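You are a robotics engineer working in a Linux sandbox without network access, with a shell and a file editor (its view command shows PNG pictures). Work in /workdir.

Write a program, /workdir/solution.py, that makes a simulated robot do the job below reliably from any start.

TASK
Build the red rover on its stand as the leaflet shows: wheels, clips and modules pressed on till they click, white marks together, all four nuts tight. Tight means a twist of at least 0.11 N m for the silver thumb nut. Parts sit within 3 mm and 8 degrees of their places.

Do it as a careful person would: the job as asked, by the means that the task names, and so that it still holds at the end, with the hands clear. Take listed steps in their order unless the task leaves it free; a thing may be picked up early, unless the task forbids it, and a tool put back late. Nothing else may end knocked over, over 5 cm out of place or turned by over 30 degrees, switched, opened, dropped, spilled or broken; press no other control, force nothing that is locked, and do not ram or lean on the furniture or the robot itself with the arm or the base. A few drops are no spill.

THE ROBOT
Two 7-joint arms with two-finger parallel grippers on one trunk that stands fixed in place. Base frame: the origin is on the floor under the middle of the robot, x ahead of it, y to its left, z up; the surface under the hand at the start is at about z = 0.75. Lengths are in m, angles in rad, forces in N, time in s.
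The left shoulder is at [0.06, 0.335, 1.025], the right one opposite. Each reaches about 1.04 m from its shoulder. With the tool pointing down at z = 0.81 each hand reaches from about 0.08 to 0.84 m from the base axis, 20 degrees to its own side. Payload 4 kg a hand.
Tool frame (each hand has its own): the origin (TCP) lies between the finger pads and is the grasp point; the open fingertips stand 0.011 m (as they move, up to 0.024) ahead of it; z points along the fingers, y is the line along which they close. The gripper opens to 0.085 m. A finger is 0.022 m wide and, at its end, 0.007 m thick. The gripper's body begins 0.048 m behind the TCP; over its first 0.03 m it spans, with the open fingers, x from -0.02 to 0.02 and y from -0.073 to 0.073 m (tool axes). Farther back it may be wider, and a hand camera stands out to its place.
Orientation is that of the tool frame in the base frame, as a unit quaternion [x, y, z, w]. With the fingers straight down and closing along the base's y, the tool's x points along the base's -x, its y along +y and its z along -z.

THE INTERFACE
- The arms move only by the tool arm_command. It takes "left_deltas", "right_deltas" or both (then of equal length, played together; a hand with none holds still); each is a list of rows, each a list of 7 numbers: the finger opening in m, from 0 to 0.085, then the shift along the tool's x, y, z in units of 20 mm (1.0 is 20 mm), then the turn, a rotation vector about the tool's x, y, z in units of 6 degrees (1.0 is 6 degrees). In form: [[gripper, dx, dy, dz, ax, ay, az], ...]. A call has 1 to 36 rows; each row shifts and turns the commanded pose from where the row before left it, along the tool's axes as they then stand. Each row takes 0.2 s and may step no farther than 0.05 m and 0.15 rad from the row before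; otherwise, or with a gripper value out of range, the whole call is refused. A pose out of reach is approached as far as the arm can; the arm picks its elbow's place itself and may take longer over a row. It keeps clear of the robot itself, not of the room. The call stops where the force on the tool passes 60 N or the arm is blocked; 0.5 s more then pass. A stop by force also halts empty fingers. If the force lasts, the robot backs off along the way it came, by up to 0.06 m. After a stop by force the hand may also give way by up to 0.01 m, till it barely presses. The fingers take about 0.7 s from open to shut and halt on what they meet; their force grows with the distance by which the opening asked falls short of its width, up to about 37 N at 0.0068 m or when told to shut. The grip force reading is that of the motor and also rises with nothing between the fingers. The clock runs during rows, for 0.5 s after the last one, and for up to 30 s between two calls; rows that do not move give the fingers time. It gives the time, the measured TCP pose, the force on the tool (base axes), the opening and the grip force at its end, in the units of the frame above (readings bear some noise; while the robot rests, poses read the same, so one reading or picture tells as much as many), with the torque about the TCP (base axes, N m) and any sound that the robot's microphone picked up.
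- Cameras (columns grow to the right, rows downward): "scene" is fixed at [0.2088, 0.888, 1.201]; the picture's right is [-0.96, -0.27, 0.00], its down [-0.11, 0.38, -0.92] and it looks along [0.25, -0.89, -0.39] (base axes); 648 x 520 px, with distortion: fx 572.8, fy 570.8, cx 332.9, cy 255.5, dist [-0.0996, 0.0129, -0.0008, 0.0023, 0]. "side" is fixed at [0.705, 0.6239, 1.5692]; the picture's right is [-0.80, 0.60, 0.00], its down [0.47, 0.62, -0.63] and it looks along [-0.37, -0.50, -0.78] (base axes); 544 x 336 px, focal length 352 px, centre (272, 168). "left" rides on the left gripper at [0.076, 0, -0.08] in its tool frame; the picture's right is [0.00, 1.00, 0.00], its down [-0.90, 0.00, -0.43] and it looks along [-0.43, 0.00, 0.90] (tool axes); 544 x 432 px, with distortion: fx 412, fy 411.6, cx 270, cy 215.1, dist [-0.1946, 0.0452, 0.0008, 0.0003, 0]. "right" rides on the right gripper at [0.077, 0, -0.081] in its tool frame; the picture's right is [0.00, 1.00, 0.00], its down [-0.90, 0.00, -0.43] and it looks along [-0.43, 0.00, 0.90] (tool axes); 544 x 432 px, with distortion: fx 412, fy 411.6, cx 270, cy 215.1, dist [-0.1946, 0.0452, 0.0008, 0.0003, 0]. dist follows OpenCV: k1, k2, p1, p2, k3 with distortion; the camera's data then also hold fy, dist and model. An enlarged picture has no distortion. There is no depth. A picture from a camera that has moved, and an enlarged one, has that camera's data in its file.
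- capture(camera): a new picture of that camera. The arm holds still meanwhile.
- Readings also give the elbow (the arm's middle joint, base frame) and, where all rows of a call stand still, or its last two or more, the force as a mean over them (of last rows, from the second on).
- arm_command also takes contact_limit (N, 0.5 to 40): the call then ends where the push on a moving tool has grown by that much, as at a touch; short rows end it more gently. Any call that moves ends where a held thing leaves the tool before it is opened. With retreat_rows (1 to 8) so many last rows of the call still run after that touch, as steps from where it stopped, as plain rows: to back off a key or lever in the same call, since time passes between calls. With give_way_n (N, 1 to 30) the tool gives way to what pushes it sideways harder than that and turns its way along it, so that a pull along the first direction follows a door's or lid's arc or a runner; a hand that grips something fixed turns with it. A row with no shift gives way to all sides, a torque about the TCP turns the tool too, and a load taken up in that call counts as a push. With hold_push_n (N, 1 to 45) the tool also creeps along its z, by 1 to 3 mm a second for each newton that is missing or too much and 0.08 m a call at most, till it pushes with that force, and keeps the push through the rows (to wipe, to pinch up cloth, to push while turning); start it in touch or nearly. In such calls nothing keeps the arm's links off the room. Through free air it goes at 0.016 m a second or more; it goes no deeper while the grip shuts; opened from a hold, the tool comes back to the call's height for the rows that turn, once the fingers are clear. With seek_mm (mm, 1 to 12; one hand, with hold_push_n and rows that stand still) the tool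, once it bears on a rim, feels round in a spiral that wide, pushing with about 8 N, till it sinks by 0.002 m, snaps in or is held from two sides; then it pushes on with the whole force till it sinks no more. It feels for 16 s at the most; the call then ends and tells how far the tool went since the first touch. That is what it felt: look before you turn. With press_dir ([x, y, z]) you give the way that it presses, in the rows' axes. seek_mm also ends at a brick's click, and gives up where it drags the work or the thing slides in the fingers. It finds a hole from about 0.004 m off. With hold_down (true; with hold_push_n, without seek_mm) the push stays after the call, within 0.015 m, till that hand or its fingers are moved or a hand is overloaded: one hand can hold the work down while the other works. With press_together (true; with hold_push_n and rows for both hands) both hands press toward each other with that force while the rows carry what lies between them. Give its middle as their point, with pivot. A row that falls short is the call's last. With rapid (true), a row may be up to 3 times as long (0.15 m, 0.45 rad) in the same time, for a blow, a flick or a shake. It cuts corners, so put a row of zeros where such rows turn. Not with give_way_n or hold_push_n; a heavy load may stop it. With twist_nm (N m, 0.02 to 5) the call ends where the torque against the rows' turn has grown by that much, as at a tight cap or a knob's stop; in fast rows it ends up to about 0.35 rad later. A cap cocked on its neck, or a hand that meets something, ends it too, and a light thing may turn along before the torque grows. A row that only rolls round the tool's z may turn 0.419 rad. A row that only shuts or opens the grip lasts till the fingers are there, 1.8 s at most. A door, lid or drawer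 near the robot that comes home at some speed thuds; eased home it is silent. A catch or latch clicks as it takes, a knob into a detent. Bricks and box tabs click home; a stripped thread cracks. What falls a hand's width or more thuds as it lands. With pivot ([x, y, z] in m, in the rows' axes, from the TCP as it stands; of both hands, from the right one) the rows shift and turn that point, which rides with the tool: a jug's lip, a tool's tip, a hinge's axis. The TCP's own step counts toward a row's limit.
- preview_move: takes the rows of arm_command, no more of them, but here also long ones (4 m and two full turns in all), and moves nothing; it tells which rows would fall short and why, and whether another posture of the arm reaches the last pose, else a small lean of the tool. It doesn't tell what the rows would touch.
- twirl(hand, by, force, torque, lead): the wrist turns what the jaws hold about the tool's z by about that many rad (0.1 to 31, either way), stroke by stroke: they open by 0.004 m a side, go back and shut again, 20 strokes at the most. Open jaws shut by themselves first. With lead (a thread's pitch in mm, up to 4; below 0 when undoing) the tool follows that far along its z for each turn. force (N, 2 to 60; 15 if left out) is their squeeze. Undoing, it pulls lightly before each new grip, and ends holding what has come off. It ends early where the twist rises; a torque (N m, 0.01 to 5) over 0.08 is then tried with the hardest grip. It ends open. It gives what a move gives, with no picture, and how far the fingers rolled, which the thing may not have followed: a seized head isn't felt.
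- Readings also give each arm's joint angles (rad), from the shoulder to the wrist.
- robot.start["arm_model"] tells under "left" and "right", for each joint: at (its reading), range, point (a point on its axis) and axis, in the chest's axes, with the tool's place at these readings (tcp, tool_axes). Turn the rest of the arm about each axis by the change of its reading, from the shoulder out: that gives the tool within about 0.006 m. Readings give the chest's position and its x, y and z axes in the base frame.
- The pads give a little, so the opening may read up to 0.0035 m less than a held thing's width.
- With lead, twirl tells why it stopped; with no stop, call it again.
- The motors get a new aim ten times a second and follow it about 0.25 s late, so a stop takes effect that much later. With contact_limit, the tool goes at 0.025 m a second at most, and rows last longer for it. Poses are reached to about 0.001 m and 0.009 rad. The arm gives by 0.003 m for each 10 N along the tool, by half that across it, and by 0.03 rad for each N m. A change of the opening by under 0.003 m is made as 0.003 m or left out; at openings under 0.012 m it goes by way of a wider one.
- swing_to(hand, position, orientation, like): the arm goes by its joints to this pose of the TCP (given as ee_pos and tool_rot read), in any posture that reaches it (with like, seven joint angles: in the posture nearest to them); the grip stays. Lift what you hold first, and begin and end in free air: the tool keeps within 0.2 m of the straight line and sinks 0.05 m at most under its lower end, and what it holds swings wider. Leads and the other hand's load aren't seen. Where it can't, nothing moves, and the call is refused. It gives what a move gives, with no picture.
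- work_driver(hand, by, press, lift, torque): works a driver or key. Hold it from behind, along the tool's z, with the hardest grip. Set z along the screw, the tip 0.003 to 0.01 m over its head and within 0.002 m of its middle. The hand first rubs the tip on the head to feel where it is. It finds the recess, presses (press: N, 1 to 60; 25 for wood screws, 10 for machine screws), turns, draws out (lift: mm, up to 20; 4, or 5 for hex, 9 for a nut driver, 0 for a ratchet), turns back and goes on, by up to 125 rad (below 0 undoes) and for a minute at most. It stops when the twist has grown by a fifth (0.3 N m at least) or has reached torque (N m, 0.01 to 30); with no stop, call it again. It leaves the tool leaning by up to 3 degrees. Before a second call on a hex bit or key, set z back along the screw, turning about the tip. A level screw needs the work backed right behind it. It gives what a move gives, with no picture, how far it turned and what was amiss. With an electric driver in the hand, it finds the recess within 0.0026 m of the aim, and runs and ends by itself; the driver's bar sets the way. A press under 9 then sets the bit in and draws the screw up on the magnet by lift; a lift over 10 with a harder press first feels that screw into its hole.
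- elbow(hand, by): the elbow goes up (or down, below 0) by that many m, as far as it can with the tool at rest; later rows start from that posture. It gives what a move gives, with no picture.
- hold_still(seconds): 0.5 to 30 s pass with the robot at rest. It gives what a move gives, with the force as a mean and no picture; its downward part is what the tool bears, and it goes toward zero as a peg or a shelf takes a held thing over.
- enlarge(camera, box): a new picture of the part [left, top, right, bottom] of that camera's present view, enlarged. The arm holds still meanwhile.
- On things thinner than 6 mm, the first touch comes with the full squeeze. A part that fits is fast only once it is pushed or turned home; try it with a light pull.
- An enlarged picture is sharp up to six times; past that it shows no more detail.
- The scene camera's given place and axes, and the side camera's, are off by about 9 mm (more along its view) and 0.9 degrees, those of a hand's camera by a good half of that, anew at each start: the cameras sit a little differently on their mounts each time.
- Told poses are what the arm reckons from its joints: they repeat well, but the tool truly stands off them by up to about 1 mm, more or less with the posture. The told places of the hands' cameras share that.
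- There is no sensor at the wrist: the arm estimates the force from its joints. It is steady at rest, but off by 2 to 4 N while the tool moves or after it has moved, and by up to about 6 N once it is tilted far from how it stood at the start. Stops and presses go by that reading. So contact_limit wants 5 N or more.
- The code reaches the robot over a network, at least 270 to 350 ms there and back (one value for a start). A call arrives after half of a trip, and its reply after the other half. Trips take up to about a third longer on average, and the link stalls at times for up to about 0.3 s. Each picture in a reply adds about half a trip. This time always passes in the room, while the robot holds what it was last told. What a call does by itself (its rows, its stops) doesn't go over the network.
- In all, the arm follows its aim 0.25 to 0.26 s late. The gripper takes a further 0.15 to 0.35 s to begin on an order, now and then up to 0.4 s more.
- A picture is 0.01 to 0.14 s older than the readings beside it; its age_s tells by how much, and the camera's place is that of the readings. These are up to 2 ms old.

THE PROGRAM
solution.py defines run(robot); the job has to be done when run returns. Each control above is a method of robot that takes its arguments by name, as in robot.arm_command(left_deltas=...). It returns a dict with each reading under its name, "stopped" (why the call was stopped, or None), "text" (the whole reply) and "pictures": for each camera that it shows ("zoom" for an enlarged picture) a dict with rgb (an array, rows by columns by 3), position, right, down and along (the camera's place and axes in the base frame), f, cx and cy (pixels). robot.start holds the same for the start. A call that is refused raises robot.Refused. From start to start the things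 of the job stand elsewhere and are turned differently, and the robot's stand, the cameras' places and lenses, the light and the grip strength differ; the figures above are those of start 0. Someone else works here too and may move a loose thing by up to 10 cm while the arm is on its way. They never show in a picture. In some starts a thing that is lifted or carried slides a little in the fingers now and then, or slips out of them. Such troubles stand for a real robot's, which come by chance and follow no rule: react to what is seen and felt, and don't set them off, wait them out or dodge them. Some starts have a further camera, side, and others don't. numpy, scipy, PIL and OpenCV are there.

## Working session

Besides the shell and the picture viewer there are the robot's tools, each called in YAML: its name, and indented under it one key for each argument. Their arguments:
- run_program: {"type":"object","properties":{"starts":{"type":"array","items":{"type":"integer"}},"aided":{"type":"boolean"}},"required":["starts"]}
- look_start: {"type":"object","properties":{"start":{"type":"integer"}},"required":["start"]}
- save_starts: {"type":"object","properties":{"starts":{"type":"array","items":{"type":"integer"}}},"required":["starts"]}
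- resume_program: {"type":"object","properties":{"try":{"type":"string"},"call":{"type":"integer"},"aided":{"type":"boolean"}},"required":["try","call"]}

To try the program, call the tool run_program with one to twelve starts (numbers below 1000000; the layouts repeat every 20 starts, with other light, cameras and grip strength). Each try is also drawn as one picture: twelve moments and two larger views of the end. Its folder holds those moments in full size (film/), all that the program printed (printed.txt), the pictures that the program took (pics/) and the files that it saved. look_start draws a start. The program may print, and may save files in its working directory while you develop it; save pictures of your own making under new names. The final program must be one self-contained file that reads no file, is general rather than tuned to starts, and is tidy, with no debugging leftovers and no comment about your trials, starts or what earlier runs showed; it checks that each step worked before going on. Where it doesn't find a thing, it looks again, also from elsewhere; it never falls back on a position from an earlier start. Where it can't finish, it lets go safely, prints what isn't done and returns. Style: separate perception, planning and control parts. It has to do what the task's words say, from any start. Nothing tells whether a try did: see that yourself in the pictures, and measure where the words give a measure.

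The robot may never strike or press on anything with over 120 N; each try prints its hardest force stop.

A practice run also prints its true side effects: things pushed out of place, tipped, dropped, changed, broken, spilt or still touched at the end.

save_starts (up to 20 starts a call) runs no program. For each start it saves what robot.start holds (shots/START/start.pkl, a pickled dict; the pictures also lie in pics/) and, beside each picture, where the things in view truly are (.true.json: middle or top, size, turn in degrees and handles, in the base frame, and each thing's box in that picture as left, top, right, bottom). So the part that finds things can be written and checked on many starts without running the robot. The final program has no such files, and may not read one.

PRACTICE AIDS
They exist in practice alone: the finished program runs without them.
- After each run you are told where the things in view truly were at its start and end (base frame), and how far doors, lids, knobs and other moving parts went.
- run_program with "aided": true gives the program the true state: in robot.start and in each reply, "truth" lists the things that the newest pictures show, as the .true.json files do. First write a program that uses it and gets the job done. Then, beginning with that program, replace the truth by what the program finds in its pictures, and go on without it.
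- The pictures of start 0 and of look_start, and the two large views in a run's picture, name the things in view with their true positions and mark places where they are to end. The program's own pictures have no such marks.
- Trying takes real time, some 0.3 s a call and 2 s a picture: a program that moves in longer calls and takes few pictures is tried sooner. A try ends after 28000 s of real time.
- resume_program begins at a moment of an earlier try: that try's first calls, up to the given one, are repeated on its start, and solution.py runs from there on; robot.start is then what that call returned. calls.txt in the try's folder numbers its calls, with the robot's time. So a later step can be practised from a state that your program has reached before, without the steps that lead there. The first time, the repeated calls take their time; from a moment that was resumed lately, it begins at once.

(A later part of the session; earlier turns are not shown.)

View /workdir/view/scene0.png

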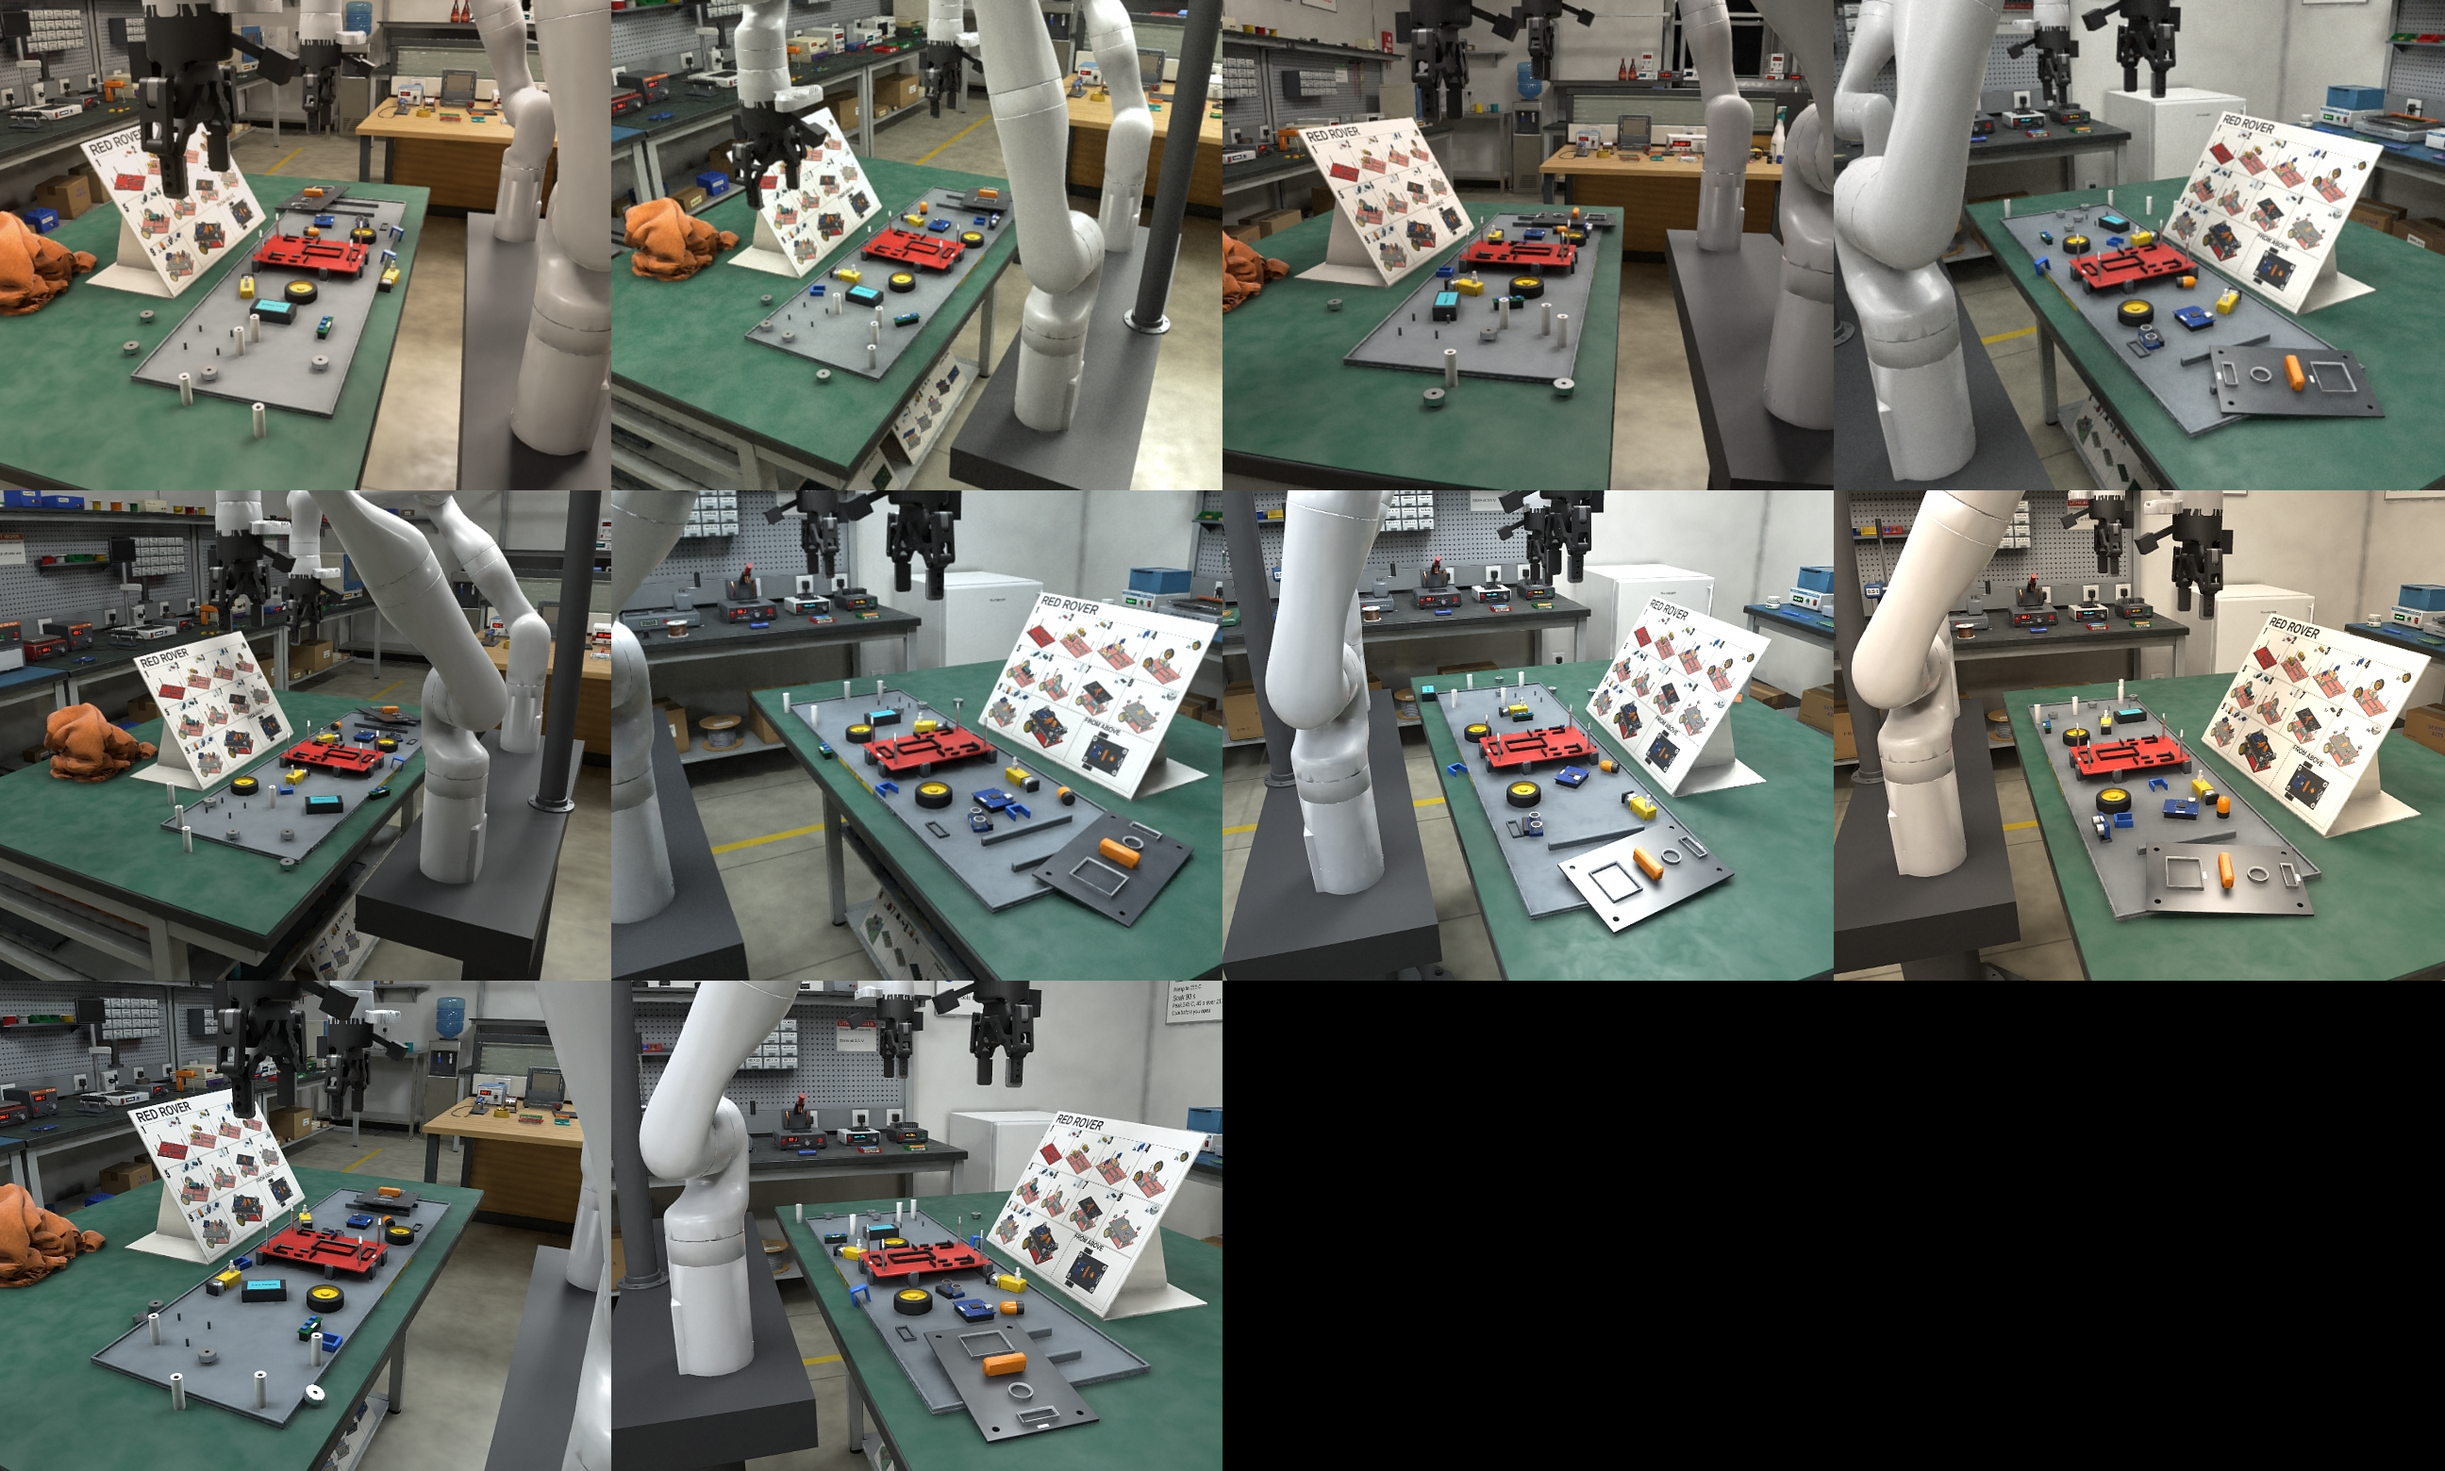

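View /workdir/view/side0.png

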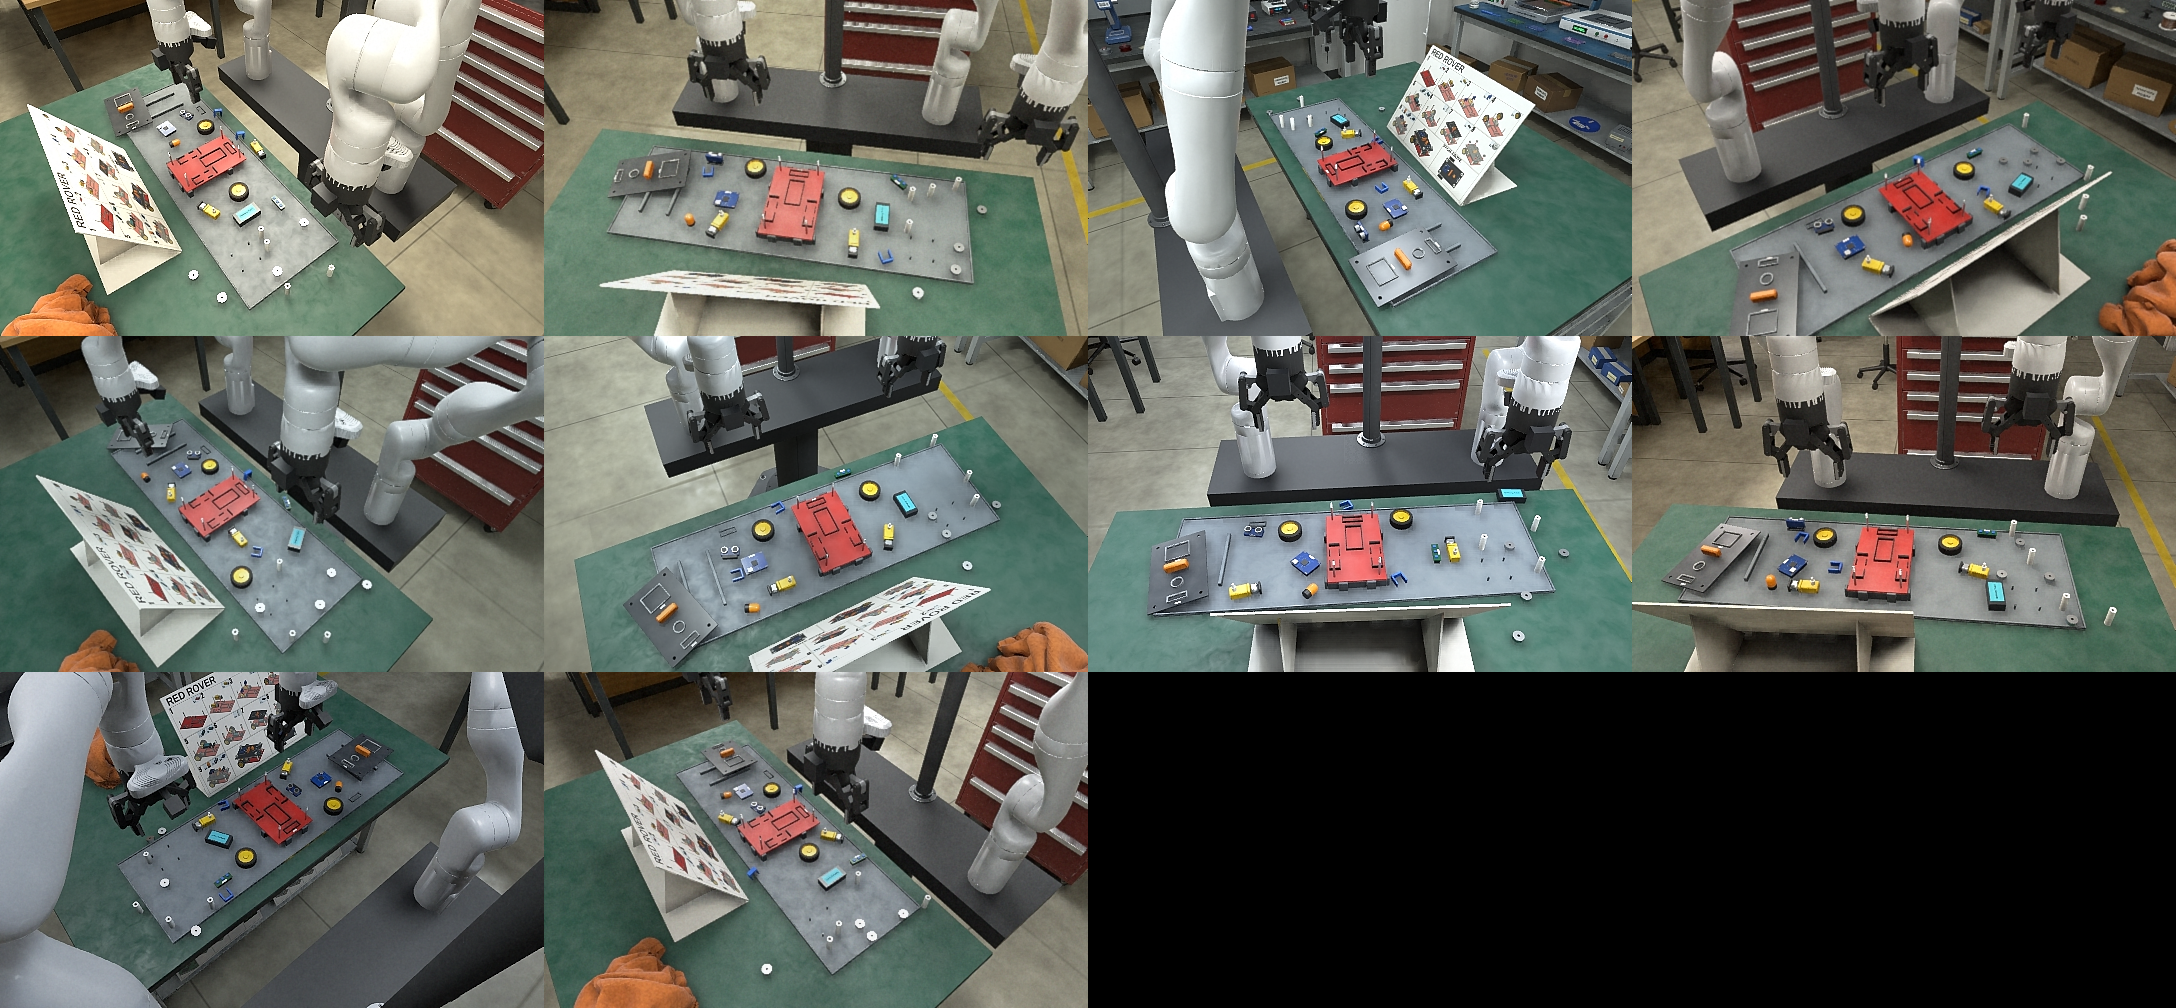

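```bash
cd /workdir; cat > dev/lib0.py <<'E'
import numpy as np, pickle, time
from scipy.spatial.transform import Rotation as Rot
def Rz(a): return Rot.from_rotvec([0,0,a]).as_matrix()
def Ry(a): return Rot.from_rotvec([0,a,0]).as_matrix()
def Rx(a): return Rot.from_rotvec([a,0,0]).as_matrix()
DOWN=np.diag([-1.,1,-1])
D=np.radians
class H:
    def __init__(s,robot,name):
        s.r=robot;s.n=name;s.upd(robot.start);s.g=s.last[name+'_grip_width'];s.g=min(s.g,0.085)
    def upd(s,r):
        s.last=r;s.p=np.array(r[s.n+'_ee_pos']);s.R=Rot.from_quat(r[s.n+'_tool_rot']).as_matrix()
    def rows(s,p,R,step=0.04,astep=0.14,g=None):
        p=np.array(p,float)
        rv=Rot.from_matrix(s.R.T@R).as_rotvec()
        n=int(max(1,np.ceil(np.linalg.norm(p-s.p)/step),np.ceil(np.linalg.norm(rv)/astep)))
        out=[];Rc=s.R.copy()
        for i in range(n):
            d=Rc.T@((p-s.p)/n)
            out.append([s.g if g is None else g,*(d/0.02),*(rv/n/D(6))])
            Rc=Rc@Rot.from_rotvec(rv/n).as_matrix()
        return [[float(x) for x in r] for r in out]
    def cmd(s,rows,**k):
        for i in range(0,len(rows),36):
            r=s.r.arm_command(**{s.n+'_deltas':rows[i:i+36]},**k);s.upd(r)
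            if r['stopped']: print('stopped',r['stopped']);break
        return r
    def go(s,p,R,step=0.04,g=None,**k):
        if g is not None: s.g=g
        r=s.cmd(s.rows(p,R,step),**k)
        print(s.n,'go err',np.round(s.p-p,4),np.round(Rot.from_matrix(s.R.T@R).as_rotvec(),3))
        return r
def save(name,r):
    pickle.dump(r,open(name+'.pkl','wb'))
E
cat dev/lib0.py > solution.py; cat >> solution.py <<'E'
def run(robot):
    R=H(robot,'right');L=H(robot,'left')
    r=R.go([0.50,-0.02,1.0],Ry(D(-35))@DOWN)
    print(r['text']); print(r.keys(), r['pictures'].keys())
    r=robot.capture(camera='right');save('leaf',r);print(r['text'])
    for i,box in enumerate([[90,20,272,170],[272,20,454,170],[90,150,272,300],[272,150,454,300]]):
        t=time.time();r=robot.enlarge(camera='right',box=box);save('z%d'%i,r)
        print(r['text'],{a:(b if a!='rgb' else b.shape) for a,b in r['pictures']['zoom'].items()})
    print(r.get('truth'))
E
```

```text
(no output)
```

run_program:
  starts: [0]
  aided: true

```text
start 0: the program ran to its end; ended at 5 s after 6 calls; force stops 0; side effects: none; picture: runs/002_start0/film.png
truly, at the start (base frame, m): gear motor middle [0.303, 0.011, 0.77], turned 82.0 degrees; gear motor middle [0.539, 0.11, 0.775], turned -70.0 degrees; rover battery middle [0.465, 0.185, 0.766], turned 180.0 degrees; deck spacer middle [0.505, 0.408, 0.771], turned -57.0 degrees; deck spacer middle [0.396, 0.436, 0.771], turned -84.0 degrees; deck spacer middle [0.469, 0.256, 0.776], turned 40.0 degrees; deck spacer middle [0.478, 0.294, 0.776], turned 83.0 degrees; rover deck middle [0.557, -0.402, 0.777], turned 80.0 degrees; drive wheel middle [0.384, -0.17, 0.766], turned -70.0 degrees; drive wheel middle [0.441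, 0.11, 0.766], turned 32.0 degrees; motor clip middle [0.317, -0.204, 0.766], turned -105.0 degrees; motor clip middle [0.316, -0.07, 0.766], turned -104.0 degrees; silver thumb nut middle [0.635, 0.33, 0.757], turned -138.0 degrees; silver thumb nut middle [0.496, 0.359, 0.762], turned -88.0 degrees; silver thumb nut middle [0.661, 0.243, 0.757], turned 122.0 degrees; silver thumb nut middle [0.359, 0.296, 0.762], turned -14.0 degrees
truly, at the end (base frame, m): gear motor middle [0.303, 0.011, 0.77], turned 82.0 degrees; gear motor middle [0.539, 0.11, 0.775], turned -70.0 degrees; rover battery middle [0.465, 0.185, 0.766], turned 180.0 degrees; deck spacer middle [0.505, 0.408, 0.771], turned -57.0 degrees; deck spacer middle [0.396, 0.436, 0.771], turned -84.0 degrees; deck spacer middle [0.469, 0.256, 0.776], turned 40.0 degrees; deck spacer middle [0.478, 0.294, 0.776], turned 83.0 degrees; rover deck middle [0.557, -0.402, 0.777], turned 80.0 degrees; drive wheel middle [0.384, -0.17, 0.766], turned -70.0 degrees; drive wheel middle [0.441, 0.11, 0.766], turned 32.0 degrees; motor clip middle [0.317, -0.204, 0.766], turned -105.0 degrees; motor clip middle [0.316, -0.07, 0.766], turned -104.0 degrees; silver thumb nut middle [0.635, 0.33, 0.757], turned -138.0 degrees; silver thumb nut middle [0.496, 0.359, 0.762], turned -88.0 degrees; silver thumb nut middle [0.661, 0.243, 0.757], turned 122.0 degrees; silver thumb nut middle [0.359, 0.296, 0.762], turned -14.0 degrees
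0e-04,  1.0e+00, -2.2e-03]), 'down': array([0.4963, 0.0017, 0.8681]), 'along': array([ 0.8681, -0.0015, -0.4963]), 'f': 1138.0, 'cx': 2.1, 'cy': 188.6, 'age_s': 0.04, 'rgb': (435, 544, 3)}
[{'name': 'gear motor', 'centre': [0.303, 0.011, 0.77], 'size': [0.065, 0.022, 0.039], 'yaw': 82.0, 'tilt': 0, 'foot_top_z': [0.75, 0.789]}, {'name': 'gear motor', 'centre': [0.539, 0.11, 0.775], 'size': [0.065, 0.022, 0.039], 'yaw': -70.0, 'tilt': 0, 'foot_top_z': [0.755, 0.794]}, {'name': 'rover battery', 'centre': [0.465, 0.185, 0.766], 'size': [0.068, 0.034, 0.022], 'yaw': 180.0, 'tilt': 0, 'foot_top_z': [0.755, 0.777]}, {'name': 'deck spacer', 'centre': [0.505, 0.408, 0.771], 'size': [0.013, 0.013, 0.042], 'yaw': -57.0, 'tilt': 0, 'foot_top_z': [0.75, 0.792]}, {'name': 'deck spacer', 'centre': [0.396, 0.436, 0.771], 'size': [0.013, 0.013, 0.042], 'yaw': -84.0, 'tilt': 0, 'foot_top_z': [0.75, 0.792]}, {'name': 'deck spacer', 'centre': [0.469, 0.256, 0.776], 'size': [0.013, 0.013, 0.042], 'yaw': 40.0, 'tilt': 0, 'foot_top_z': [0.755, 0.797]}, {'name': 'deck spacer', 'centre': [0.478, 0.294, 0.776], 'size': [0.013, 0.013, 0.042], 'yaw': 83.0, 'tilt': 0, 'foot_top_z': [0.755, 0.797]}, {'name': 'rover deck', 'centre': [0.557, -0.402, 0.777], 'size': [0.2, 0.126, 0.024], 'yaw': 80.0, 'tilt': 6, 'foot_top_z': [0.756, 0.797]}, {'name': 'drive wheel', 'centre': [0.384, -0.17, 0.766], 'size': [0.056, 0.056, 0.022], 'yaw': -70.0, 'tilt': 0, 'foot_top_z': [0.755, 0.777]}, {'name': 'drive wheel', 'centre': [0.441, 0.11, 0.766], 'size': [0.056, 0.056, 0.022], 'yaw': 32.0, 'tilt': 0, 'foot_top_z': [0.755, 0.777]}, {'name': 'motor clip', 'centre': [0.317, -0.204, 0.766], 'size': [0.012, 0.026, 0.028], 'yaw': -105.0, 'tilt': 12, 'foot_top_z': [0.75, 0.783]}, {'name': 'motor clip', 'centre': [0.316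, -0.07, 0.766], 'size': [0.012, 0.026, 0.028], 'yaw': -104.0, 'tilt': 12, 'foot_top_z': [0.75, 0.783]}, {'name': 'silver thumb nut', 'centre': [0.635, 0.33, 0.757], 'size': [0.022, 0.022, 0.014], 'yaw': -138.0, 'tilt': 0, 'foot_top_z': [0.75, 0.764]}, {'name': 'silver thumb nut', 'centre': [0.496, 0.359, 0.762], 'size': [0.022, 0.022, 0.014], 'yaw': -88.0, 'tilt': 0, 'foot_top_z': [0.755, 0.769]}, {'name': 'silver thumb nut', 'centre': [0.661, 0.243, 0.757], 'size': [0.022, 0.022, 0.014], 'yaw': 122.0, 'tilt': 0, 'foot_top_z': [0.75, 0.764]}, {'name': 'silver thumb nut', 'centre': [0.359, 0.296, 0.762], 'size': [0.022, 0.022, 0.014], 'yaw': -14.0, 'tilt': 0, 'foot_top_z': [0.755, 0.769]}]
```

```bash
cd /workdir; ls -R runs/002_start0 | head -50; cut -c1-400 runs/002_start0/printed.txt | head -60; cat runs/002_start0/calls.txt | cut -c1-200
```

```text
runs/002_start0:
calls.txt
film
film.png
leaf.pkl
pics
printed.txt
solution.py
z0.pkl
z1.pkl
z2.pkl
z3.pkl

runs/002_start0/film:
00_0s.png
01_0s.png
02_0s.png
03_0s.png
04_0s.png
05_0s.png
06_5s.png
07_5s.png
08_5s.png
09_5s.png
10_5s.png
11_5s.png

runs/002_start0/pics:
000_left.json
000_left.png
000_right.json
000_right.png
000_scene.json
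000_scene.png
000_side.json
000_side.png
002_right.json
002_right.png
003_zoom.json
003_zoom.png
004_zoom.json
004_zoom.png
005_zoom.json
005_zoom.png
006_zoom.json
006_zoom.png
right go err [ 0.     -0.0001 -0.0004] [-0.004 -0.006  0.001]
clock: 1.7
left_ee_pos: [0.4406, 0.4452, 1.0673]
left_tool_rot: [0.002, 1.0, 0.0, -0.002]
left_wrist_force: [-0.1, -0.1, 0.0]
left_ft_torque: [0.01, -0.01, 0.0]
left_grip_width: 0.0853
left_grip_force: 0.0
left_joint angles: [0.077, 0.222, 0.476, 1.557, -0.101, 1.391, -2.731]
left_elbow: [0.155, 0.3289, 1.4349]
right_ee_pos: [0.5, -0.0201, 0.9996]
right_tool_rot: [0.0, 0.955, -0.002, 0.298]
right_wrist_force: [0.2, -1.3, -1.4]
right_ft_torque: [0.12, 0.04, 0.1]
right_grip_width: 0.0853
right_grip_force: 0.1
right_joint angles: [0.78, 0.347, -0.11, 1.784, 0.763, 0.75, 1.761]
right_elbow: [0.165, -0.2341, 1.4211]
right joints allow a turn about the tool's z of: [5.934, -1.396]
chest position: [-0.0001, -0.0001, 1.0247]
chest axes: [[1.0, 0.0, 0.0], [0.0, 1.0, 0.0], [0.0, 0.0, 1.0]]
dict_keys(['stopped', 'text', 'clock', 'left_ee_pos', 'left_tool_rot', 'left_wrist_force', 'left_ft_torque', 'left_grip_width', 'left_grip_force', 'left_joint angles', 'left_elbow', 'right_ee_pos', 'right_tool_rot', 'right_wrist_force', 'right_ft_torque', 'right_grip_width', 'right_grip_force', 'right_joint angles', 'right_elbow', "right joints allow a turn about the tool's z of", 'chest position'
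taken
2.58 times; it has an f, cx and cy of its own {'position': array([ 0.3905, -0.0211,  1.0229]), 'right': array([ 4.0e-04,  1.0e+00, -2.1e-03]), 'down': array([0.4962, 0.0016, 0.8682]), 'along': array([ 0.8682, -0.0014, -0.4962]), 'f': 1061.8, 'cx': 523.3, 'cy': 551.7, 'age_s': 0.025, 'rgb': (435, 544, 3)}
2.57 times; it has an f, cx and cy of its own {'position': array([ 0.3905, -0.021 ,  1.0229]), 'right': array([ 5.0e-04,  1.0e+00, -2.2e-03]), 'down': array([0.4963, 0.0016, 0.8681]), 'along': array([ 0.8681, -0.0015, -0.4963]), 'f': 1060.6, 'cx': 9.7, 'cy': 551.6, 'age_s': 0.03, 'rgb': (435, 544, 3)}
2.77 times; it has an f, cx and cy of its own {'position': array([ 0.3905, -0.021 ,  1.0229]), 'right': array([ 4.0e-04,  1.0e+00, -2.3e-03]), 'down': array([0.4963, 0.0017, 0.8681]), 'along': array([ 0.8681, -0.0015, -0.4963]), 'f': 1139.4, 'cx': 530.3, 'cy': 188.6, 'age_s': 0.045, 'rgb': (435, 544, 3)}
2.76 times; it has an f, cx and cy of its own {'position': array([ 0.3905, -0.021 ,  1.0229]), 'right': array([ 4.0e-04,  1.0e+00, -2.2e-03]), 'down': array([0.4963, 0.0017, 0.8681]), 'along': array([ 0.8681, -0.0015, -0.4963]), 'f': 1138.0, 'cx': 2.1, 'cy': 188.6, 'age_s': 0.04, 'rgb': (435, 544, 3)}
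[{'name': 'gear motor', 'centre': [0.303, 0.011, 0.77], 'size': [0.065, 0.022, 0.039], 'yaw': 82.0, 'tilt': 0, 'foot_top_z': [0.75, 0.789]}, {'name': 'gear motor', 'centre': [0.539, 0.11, 0.775], 'size': [0.065, 0.022, 0.039], 'yaw': -70.0, 'tilt': 0, 'foot_top_z': [0.755, 0.794]}, {'name': 'rover battery', 'centre': [0.465, 0.185, 0.766], 'size': [0.068, 0.034, 0.022], 'yaw': 180.0, 'tilt': 0, 'f
1 1.7 s arm_command
2 2.1 s capture
3 2.6 s enlarge
4 3.2 s enlarge
5 3.7 s enlarge
6 4.3 s enlarge
```

View /workdir/runs/002_start0/pics/002_right.png

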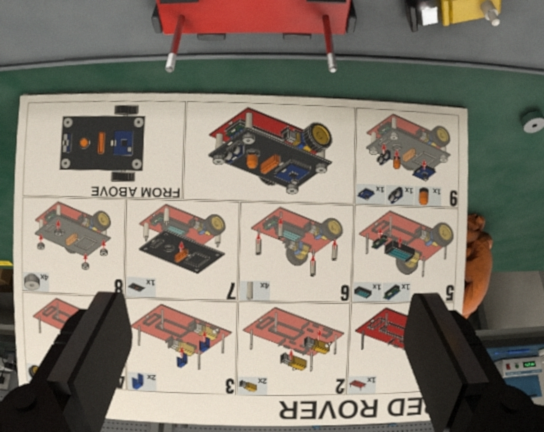

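View /workdir/runs/002_start0/film.png

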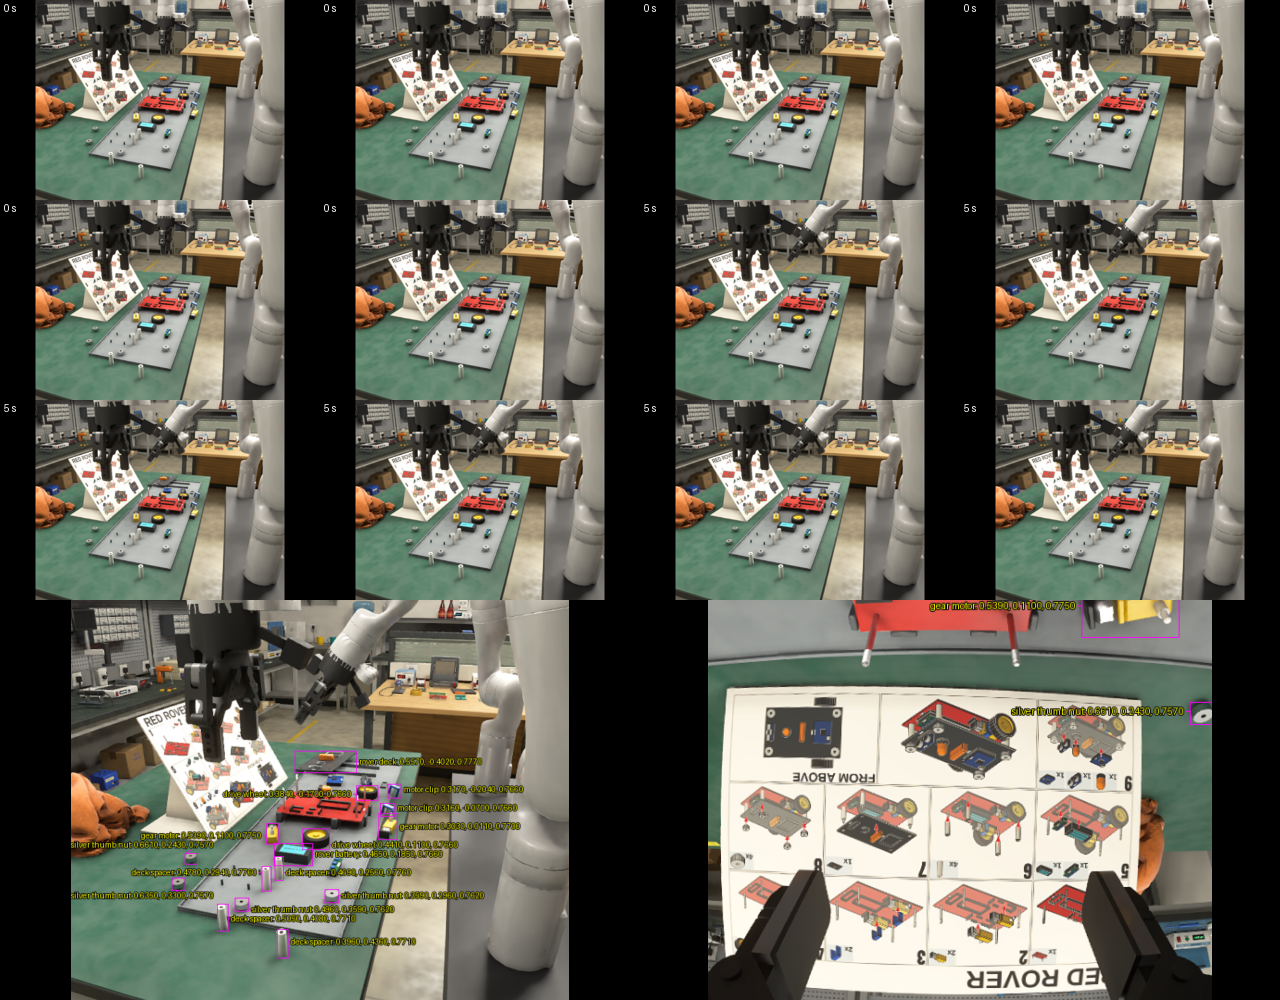

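```bash
cd /workdir; cat dev/lib0.py > solution.py; cat >> solution.py <<'E'
def zoomat(robot,cam,P,half,name):
    p=robot_last[0]['pictures'][cam]
def proj(p,X):
    d=np.array(X)-p['position'];x=d@p['right']/(d@p['along']);y=d@p['down']/(d@p['along'])
    k=p['dist'];r2=x*x+y*y;s=1+k[0]*r2+k[1]*r2*r2
    return p['cx']+p['f']*x*s,p['cy']+p['fy']*y*s
def run(robot):
    R=H(robot,'right');L=H(robot,'left')
    r=R.go([0.50,-0.02,1.0],Ry(D(-35))@DOWN)
    for i,(a,b,c,d) in enumerate([(20,95,190,205),(185,95,360,205),(350,100,470,210),(350,195,470,305),(235,195,360,305),(122,195,245,305),(15,195,135,305)]):
        robot.enlarge(camera='right',box=[a,b,c,d])
    r=R.go([0.50,-0.02,1.04],Ry(D(-50))@DOWN)
    robot.capture(camera='right')
    for i,(a,b,c,d) in enumerate([(350,150,480,280),(235,150,365,280),(120,150,250,280),(5,150,135,280)]):
        robot.enlarge(camera='right',box=[a,b,c,d])
E
```

```text
(no output)
```

run_program:
  starts: [0]

```text
start 0: the program ran to its end; ended at 10 s after 14 calls; force stops 0; side effects: none; picture: runs/003_start0/film.png
truly, at the start (base frame, m): gear motor middle [0.303, 0.011, 0.77], turned 82.0 degrees; gear motor middle [0.539, 0.11, 0.775], turned -70.0 degrees; rover battery middle [0.465, 0.185, 0.766], turned 180.0 degrees; deck spacer middle [0.505, 0.408, 0.771], turned -57.0 degrees; deck spacer middle [0.396, 0.436, 0.771], turned -84.0 degrees; deck spacer middle [0.469, 0.256, 0.776], turned 40.0 degrees; deck spacer middle [0.478, 0.294, 0.776], turned 83.0 degrees; rover deck middle [0.557, -0.402, 0.777], turned 80.0 degrees; drive wheel middle [0.384, -0.17, 0.766], turned -70.0 degrees; drive wheel middle [0.441, 0.11, 0.766], turned 32.0 degrees; motor clip middle [0.317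, -0.204, 0.766], turned -105.0 degrees; motor clip middle [0.316, -0.07, 0.766], turned -104.0 degrees; silver thumb nut middle [0.635, 0.33, 0.757], turned -138.0 degrees; silver thumb nut middle [0.496, 0.359, 0.762], turned -88.0 degrees; silver thumb nut middle [0.661, 0.243, 0.757], turned 122.0 degrees; silver thumb nut middle [0.359, 0.296, 0.762], turned -14.0 degrees
truly, at the end (base frame, m): gear motor middle [0.303, 0.011, 0.77], turned 82.0 degrees; gear motor middle [0.539, 0.11, 0.775], turned -70.0 degrees; rover battery middle [0.465, 0.185, 0.766], turned 180.0 degrees; deck spacer middle [0.505, 0.408, 0.771], turned -57.0 degrees; deck spacer middle [0.396, 0.436, 0.771], turned -84.0 degrees; deck spacer middle [0.469, 0.256, 0.776], turned 40.0 degrees; deck spacer middle [0.478, 0.294, 0.776], turned 83.0 degrees; rover deck middle [0.557, -0.402, 0.777], turned 80.0 degrees; drive wheel middle [0.384, -0.17, 0.766], turned -70.0 degrees; drive wheel middle [0.441, 0.11, 0.766], turned 32.0 degrees; motor clip middle [0.317, -0.204, 0.766], turned -105.0 degrees; motor clip middle [0.316, -0.07, 0.766], turned -104.0 degrees; silver thumb nut middle [0.635, 0.33, 0.757], turned -138.0 degrees; silver thumb nut middle [0.496, 0.359, 0.762], turned -88.0 degrees; silver thumb nut middle [0.661, 0.243, 0.757], turned 122.0 degrees; silver thumb nut middle [0.359, 0.296, 0.762], turned -14.0 degrees
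right go err [ 0.     -0.0001 -0.0004] [-0.004 -0.006  0.001]
right go err [-0.0002 -0.0004  0.0002] [ 0.011  0.005 -0.001]
```

```bash
cd /workdir; cat > dev/mont.py <<'E'
import sys
from PIL import Image, ImageDraw
# usage: mont.py out cols scale rot files...
out,cols,sc,rot=sys.argv[1],int(sys.argv[2]),float(sys.argv[3]),int(sys.argv[4])
ims=[Image.open(f).convert('RGB') for f in sys.argv[5:]]
ims=[i.rotate(rot,expand=True).resize((int(i.width*sc),int(i.height*sc)),Image.LANCZOS) for i in ims]
w=max(i.width for i in ims);h=max(i.height for i in ims)
M=Image.new('RGB',(w*cols,h*((len(ims)+cols-1)//cols)))
for k,i in enumerate(ims):
    M.paste(i,((k%cols)*w,(k//cols)*h)); ImageDraw.Draw(M).text(((k%cols)*w+3,(k//cols)*h+3),sys.argv[5+k].split('/')[-1][:-4],fill=(255,0,255))
M.save(out)
E
d=$(ls -d runs/*|tail -1); ls $d/pics/*zoom.png; python3 dev/mont.py view/a.png 4 1 180 $(ls $d/pics/*zoom.png | tail -4) $(ls $d/pics/*zoom.png | head -7)
```

```text
runs/003_start0/pics/002_zoom.png
runs/003_start0/pics/003_zoom.png
runs/003_start0/pics/004_zoom.png
runs/003_start0/pics/005_zoom.png
runs/003_start0/pics/006_zoom.png
runs/003_start0/pics/007_zoom.png
runs/003_start0/pics/008_zoom.png
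runs/003_start0/pics/012_zoom.png
runs/003_start0/pics/013_zoom.png
runs/003_start0/pics/014_zoom.png
runs/003_start0/pics/015_zoom.png
```

View /workdir/view/a.png

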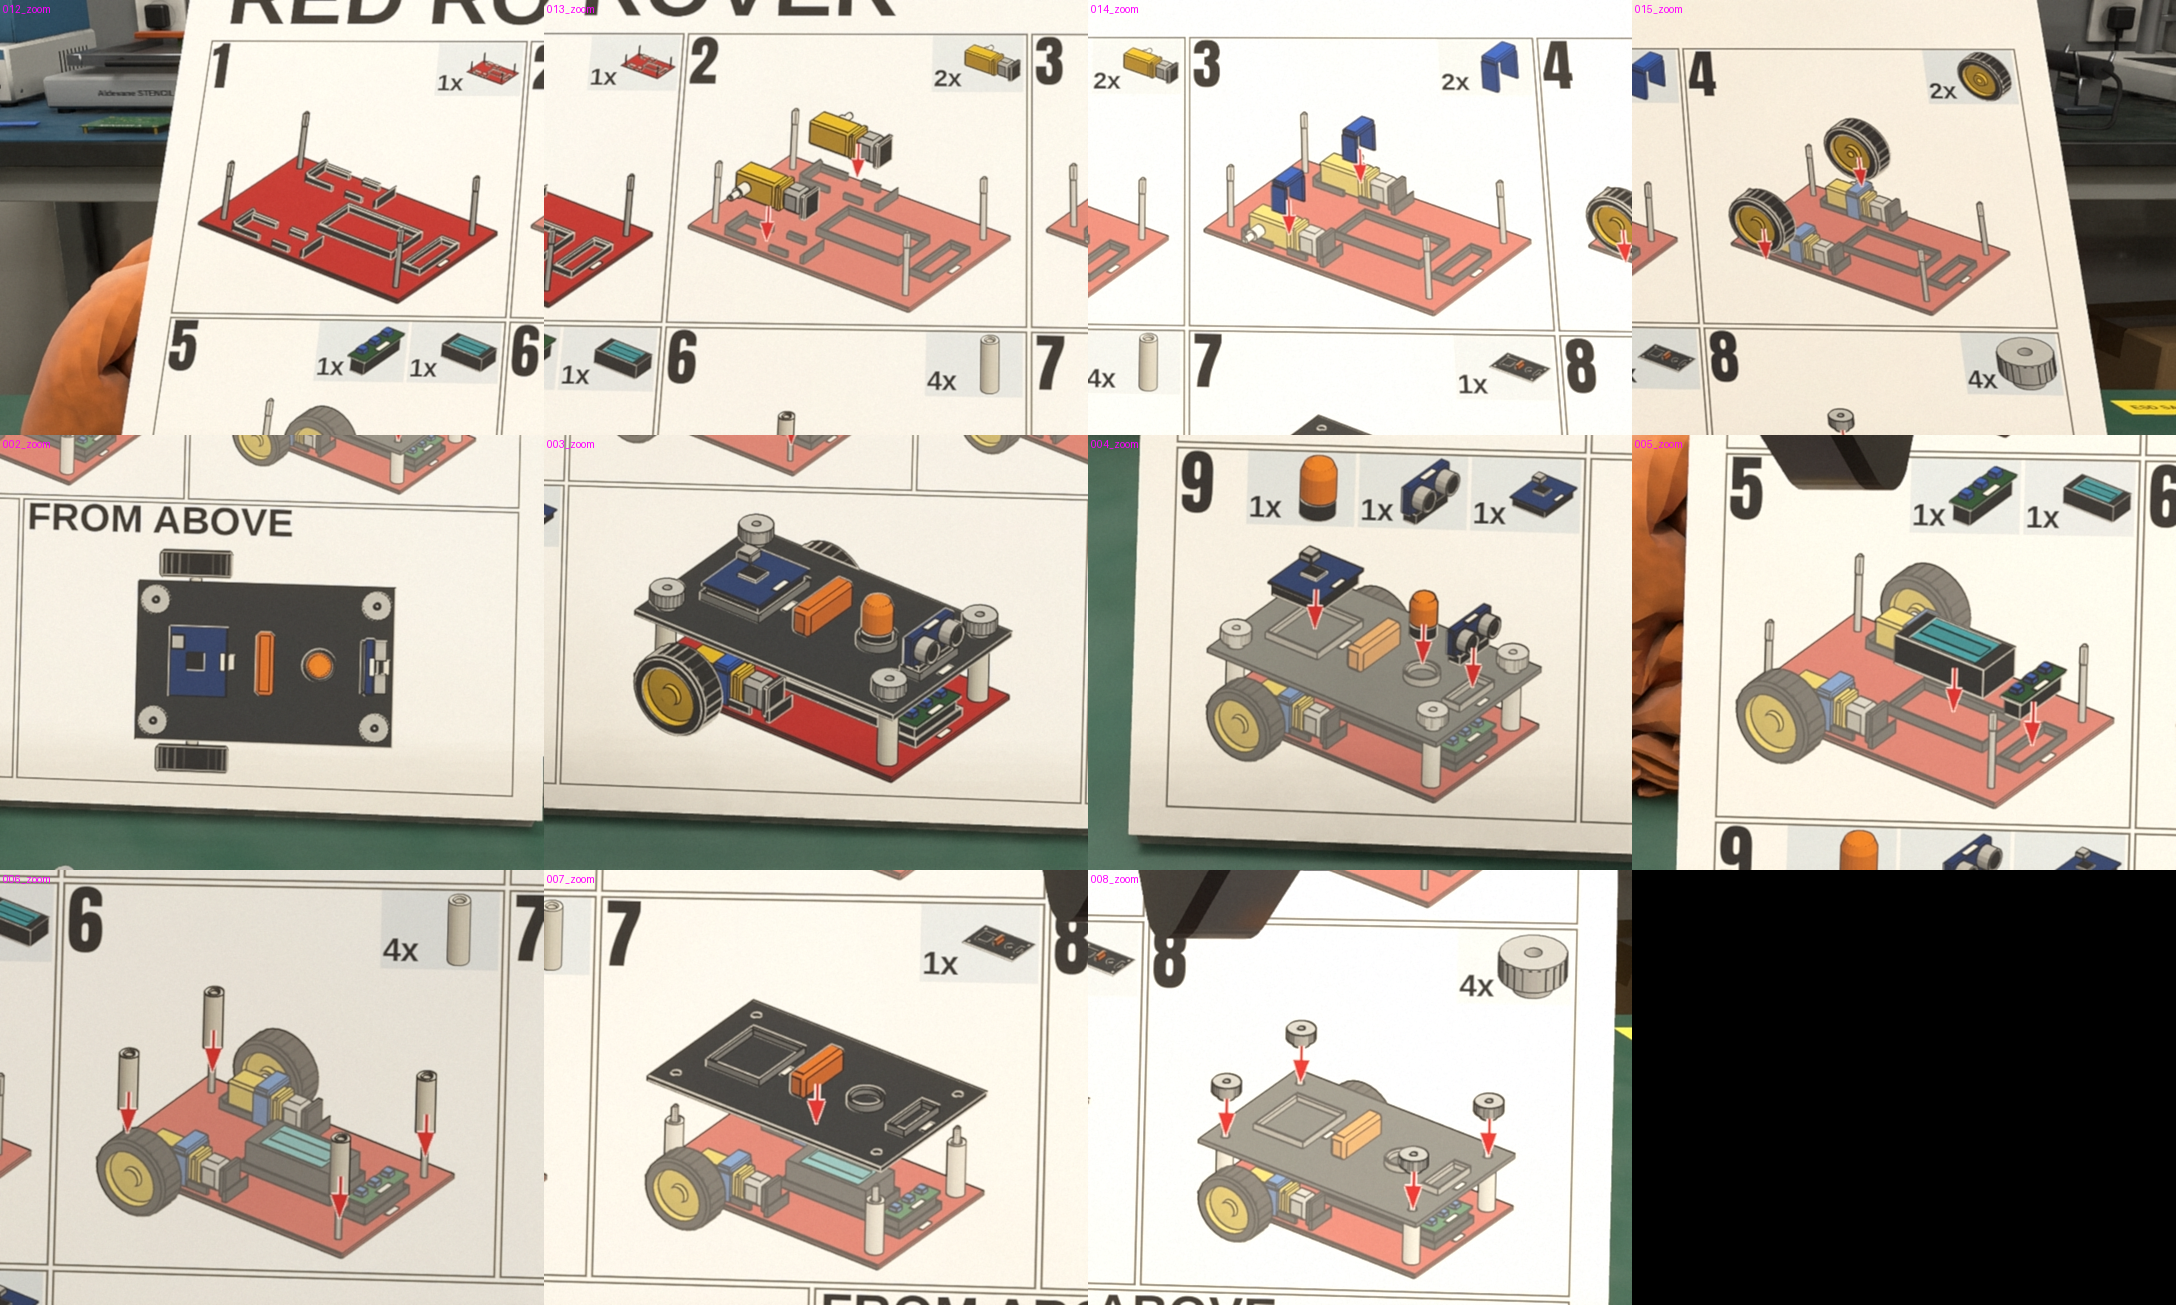

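```bash
cd /workdir; cp view/a.png view/leaflet.png
cat dev/lib0.py > solution.py; cat >> solution.py <<'E'
def run(robot):
    R=H(robot,'right');L=H(robot,'left')
    T=Ry(D(10))@DOWN
    L.go([0.42,0.33,1.05],T); robot.capture(camera='left')
    R.go([0.42,-0.45,1.05],T); robot.capture(camera='right')
    R.go([0.42,-0.17,1.05],T); robot.capture(camera='right')
    R.go([0.42,-0.3,1.05],T)
    L.go([0.42,0.08,1.05],T); robot.capture(camera='left')
E
```

```text
(no output)
```

run_program:
  starts: [5]

```text
start 5: the program ran to its end; ended at 13 s after 9 calls; force stops 0; side effects: none; picture: runs/004_start5/film.png
truly, at the start (base frame, m): gear motor middle [0.645, -0.292, 0.775], turned -90.0 degrees; gear motor middle [0.633, -0.002, 0.775], turned -30.0 degrees; rover battery middle [0.565, 0.085, 0.766], turned 180.0 degrees; deck spacer middle [0.435, 0.134, 0.776], turned -44.0 degrees; deck spacer middle [0.632, 0.251, 0.776], turned 115.0 degrees; deck spacer middle [0.56, 0.278, 0.776], turned 117.0 degrees; deck spacer middle [0.412, 0.266, 0.771], turned -137.0 degrees; rover deck middle [0.607, -0.548, 0.773], turned 21.0 degrees; drive wheel middle [0.49, -0.28, 0.766], turned -90.0 degrees; drive wheel middle [0.49, 0.02, 0.766], turned -90.0 degrees; motor clip middle [0.576, -0.377, 0.761], turned 82.0 degrees; motor clip middle [0.439, -0.22, 0.761], turned 96.0 degrees; silver thumb nut middle [0.776, 0.135, 0.757], turned -171.0 degrees; silver thumb nut middle [0.683, 0.135, 0.762], turned 115.0 degrees; silver thumb nut middle [0.624, 0.131, 0.762], turned 58.0 degrees; silver thumb nut middle [0.66, 0.305, 0.757], turned -172.0 degrees
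truly, at the end (base frame, m): gear motor middle [0.645, -0.292, 0.775], turned -90.0 degrees; gear motor middle [0.633, -0.002, 0.775], turned -30.0 degrees; rover battery middle [0.565, 0.085, 0.766], turned 180.0 degrees; deck spacer middle [0.435, 0.134, 0.776], turned -44.0 degrees; deck spacer middle [0.632, 0.251, 0.776], turned 115.0 degrees; deck spacer middle [0.56, 0.278, 0.776], turned 117.0 degrees; deck spacer middle [0.412, 0.266, 0.771], turned -137.0 degrees; rover deck middle [0.607, -0.548, 0.773], turned 21.0 degrees; drive wheel middle [0.49, -0.28, 0.766], turned -90.0 degrees; drive wheel middle [0.49, 0.02, 0.766], turned -90.0 degrees; motor clip middle [0.576, -0.377, 0.761], turned 82.0 degrees; motor clip middle [0.439, -0.22, 0.761], turned 96.0 degrees; silver thumb nut middle [0.776, 0.135, 0.757], turned -171.0 degrees; silver thumb nut middle [0.683, 0.135, 0.762], turned 115.0 degrees; silver thumb nut middle [0.624, 0.131, 0.762], turned 58.0 degrees; silver thumb nut middle [0.66, 0.305, 0.757], turned -172.0 degrees
left go err [-0.0002  0.0012 -0.0005] [-0.002  0.    -0.002]
right go err [0.0006 0.0001 0.0001] [0.008 0.004 0.003]
right go err [-0.0008  0.0008 -0.0028] [-0.01  -0.006 -0.003]
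right go err [ 0.     -0.0004  0.0002] [0.004 0.004 0.002]
left go err [ 0.0006 -0.0005 -0.0004] [ 0.     0.002 -0.002]
```

```bash
cd /workdir; d=$(ls -d runs/*|tail -1); python3 dev/mont.py view/a.png 4 1 0 $(ls $d/pics/*.png | grep -v 000_)
```

```text
(no output)
```

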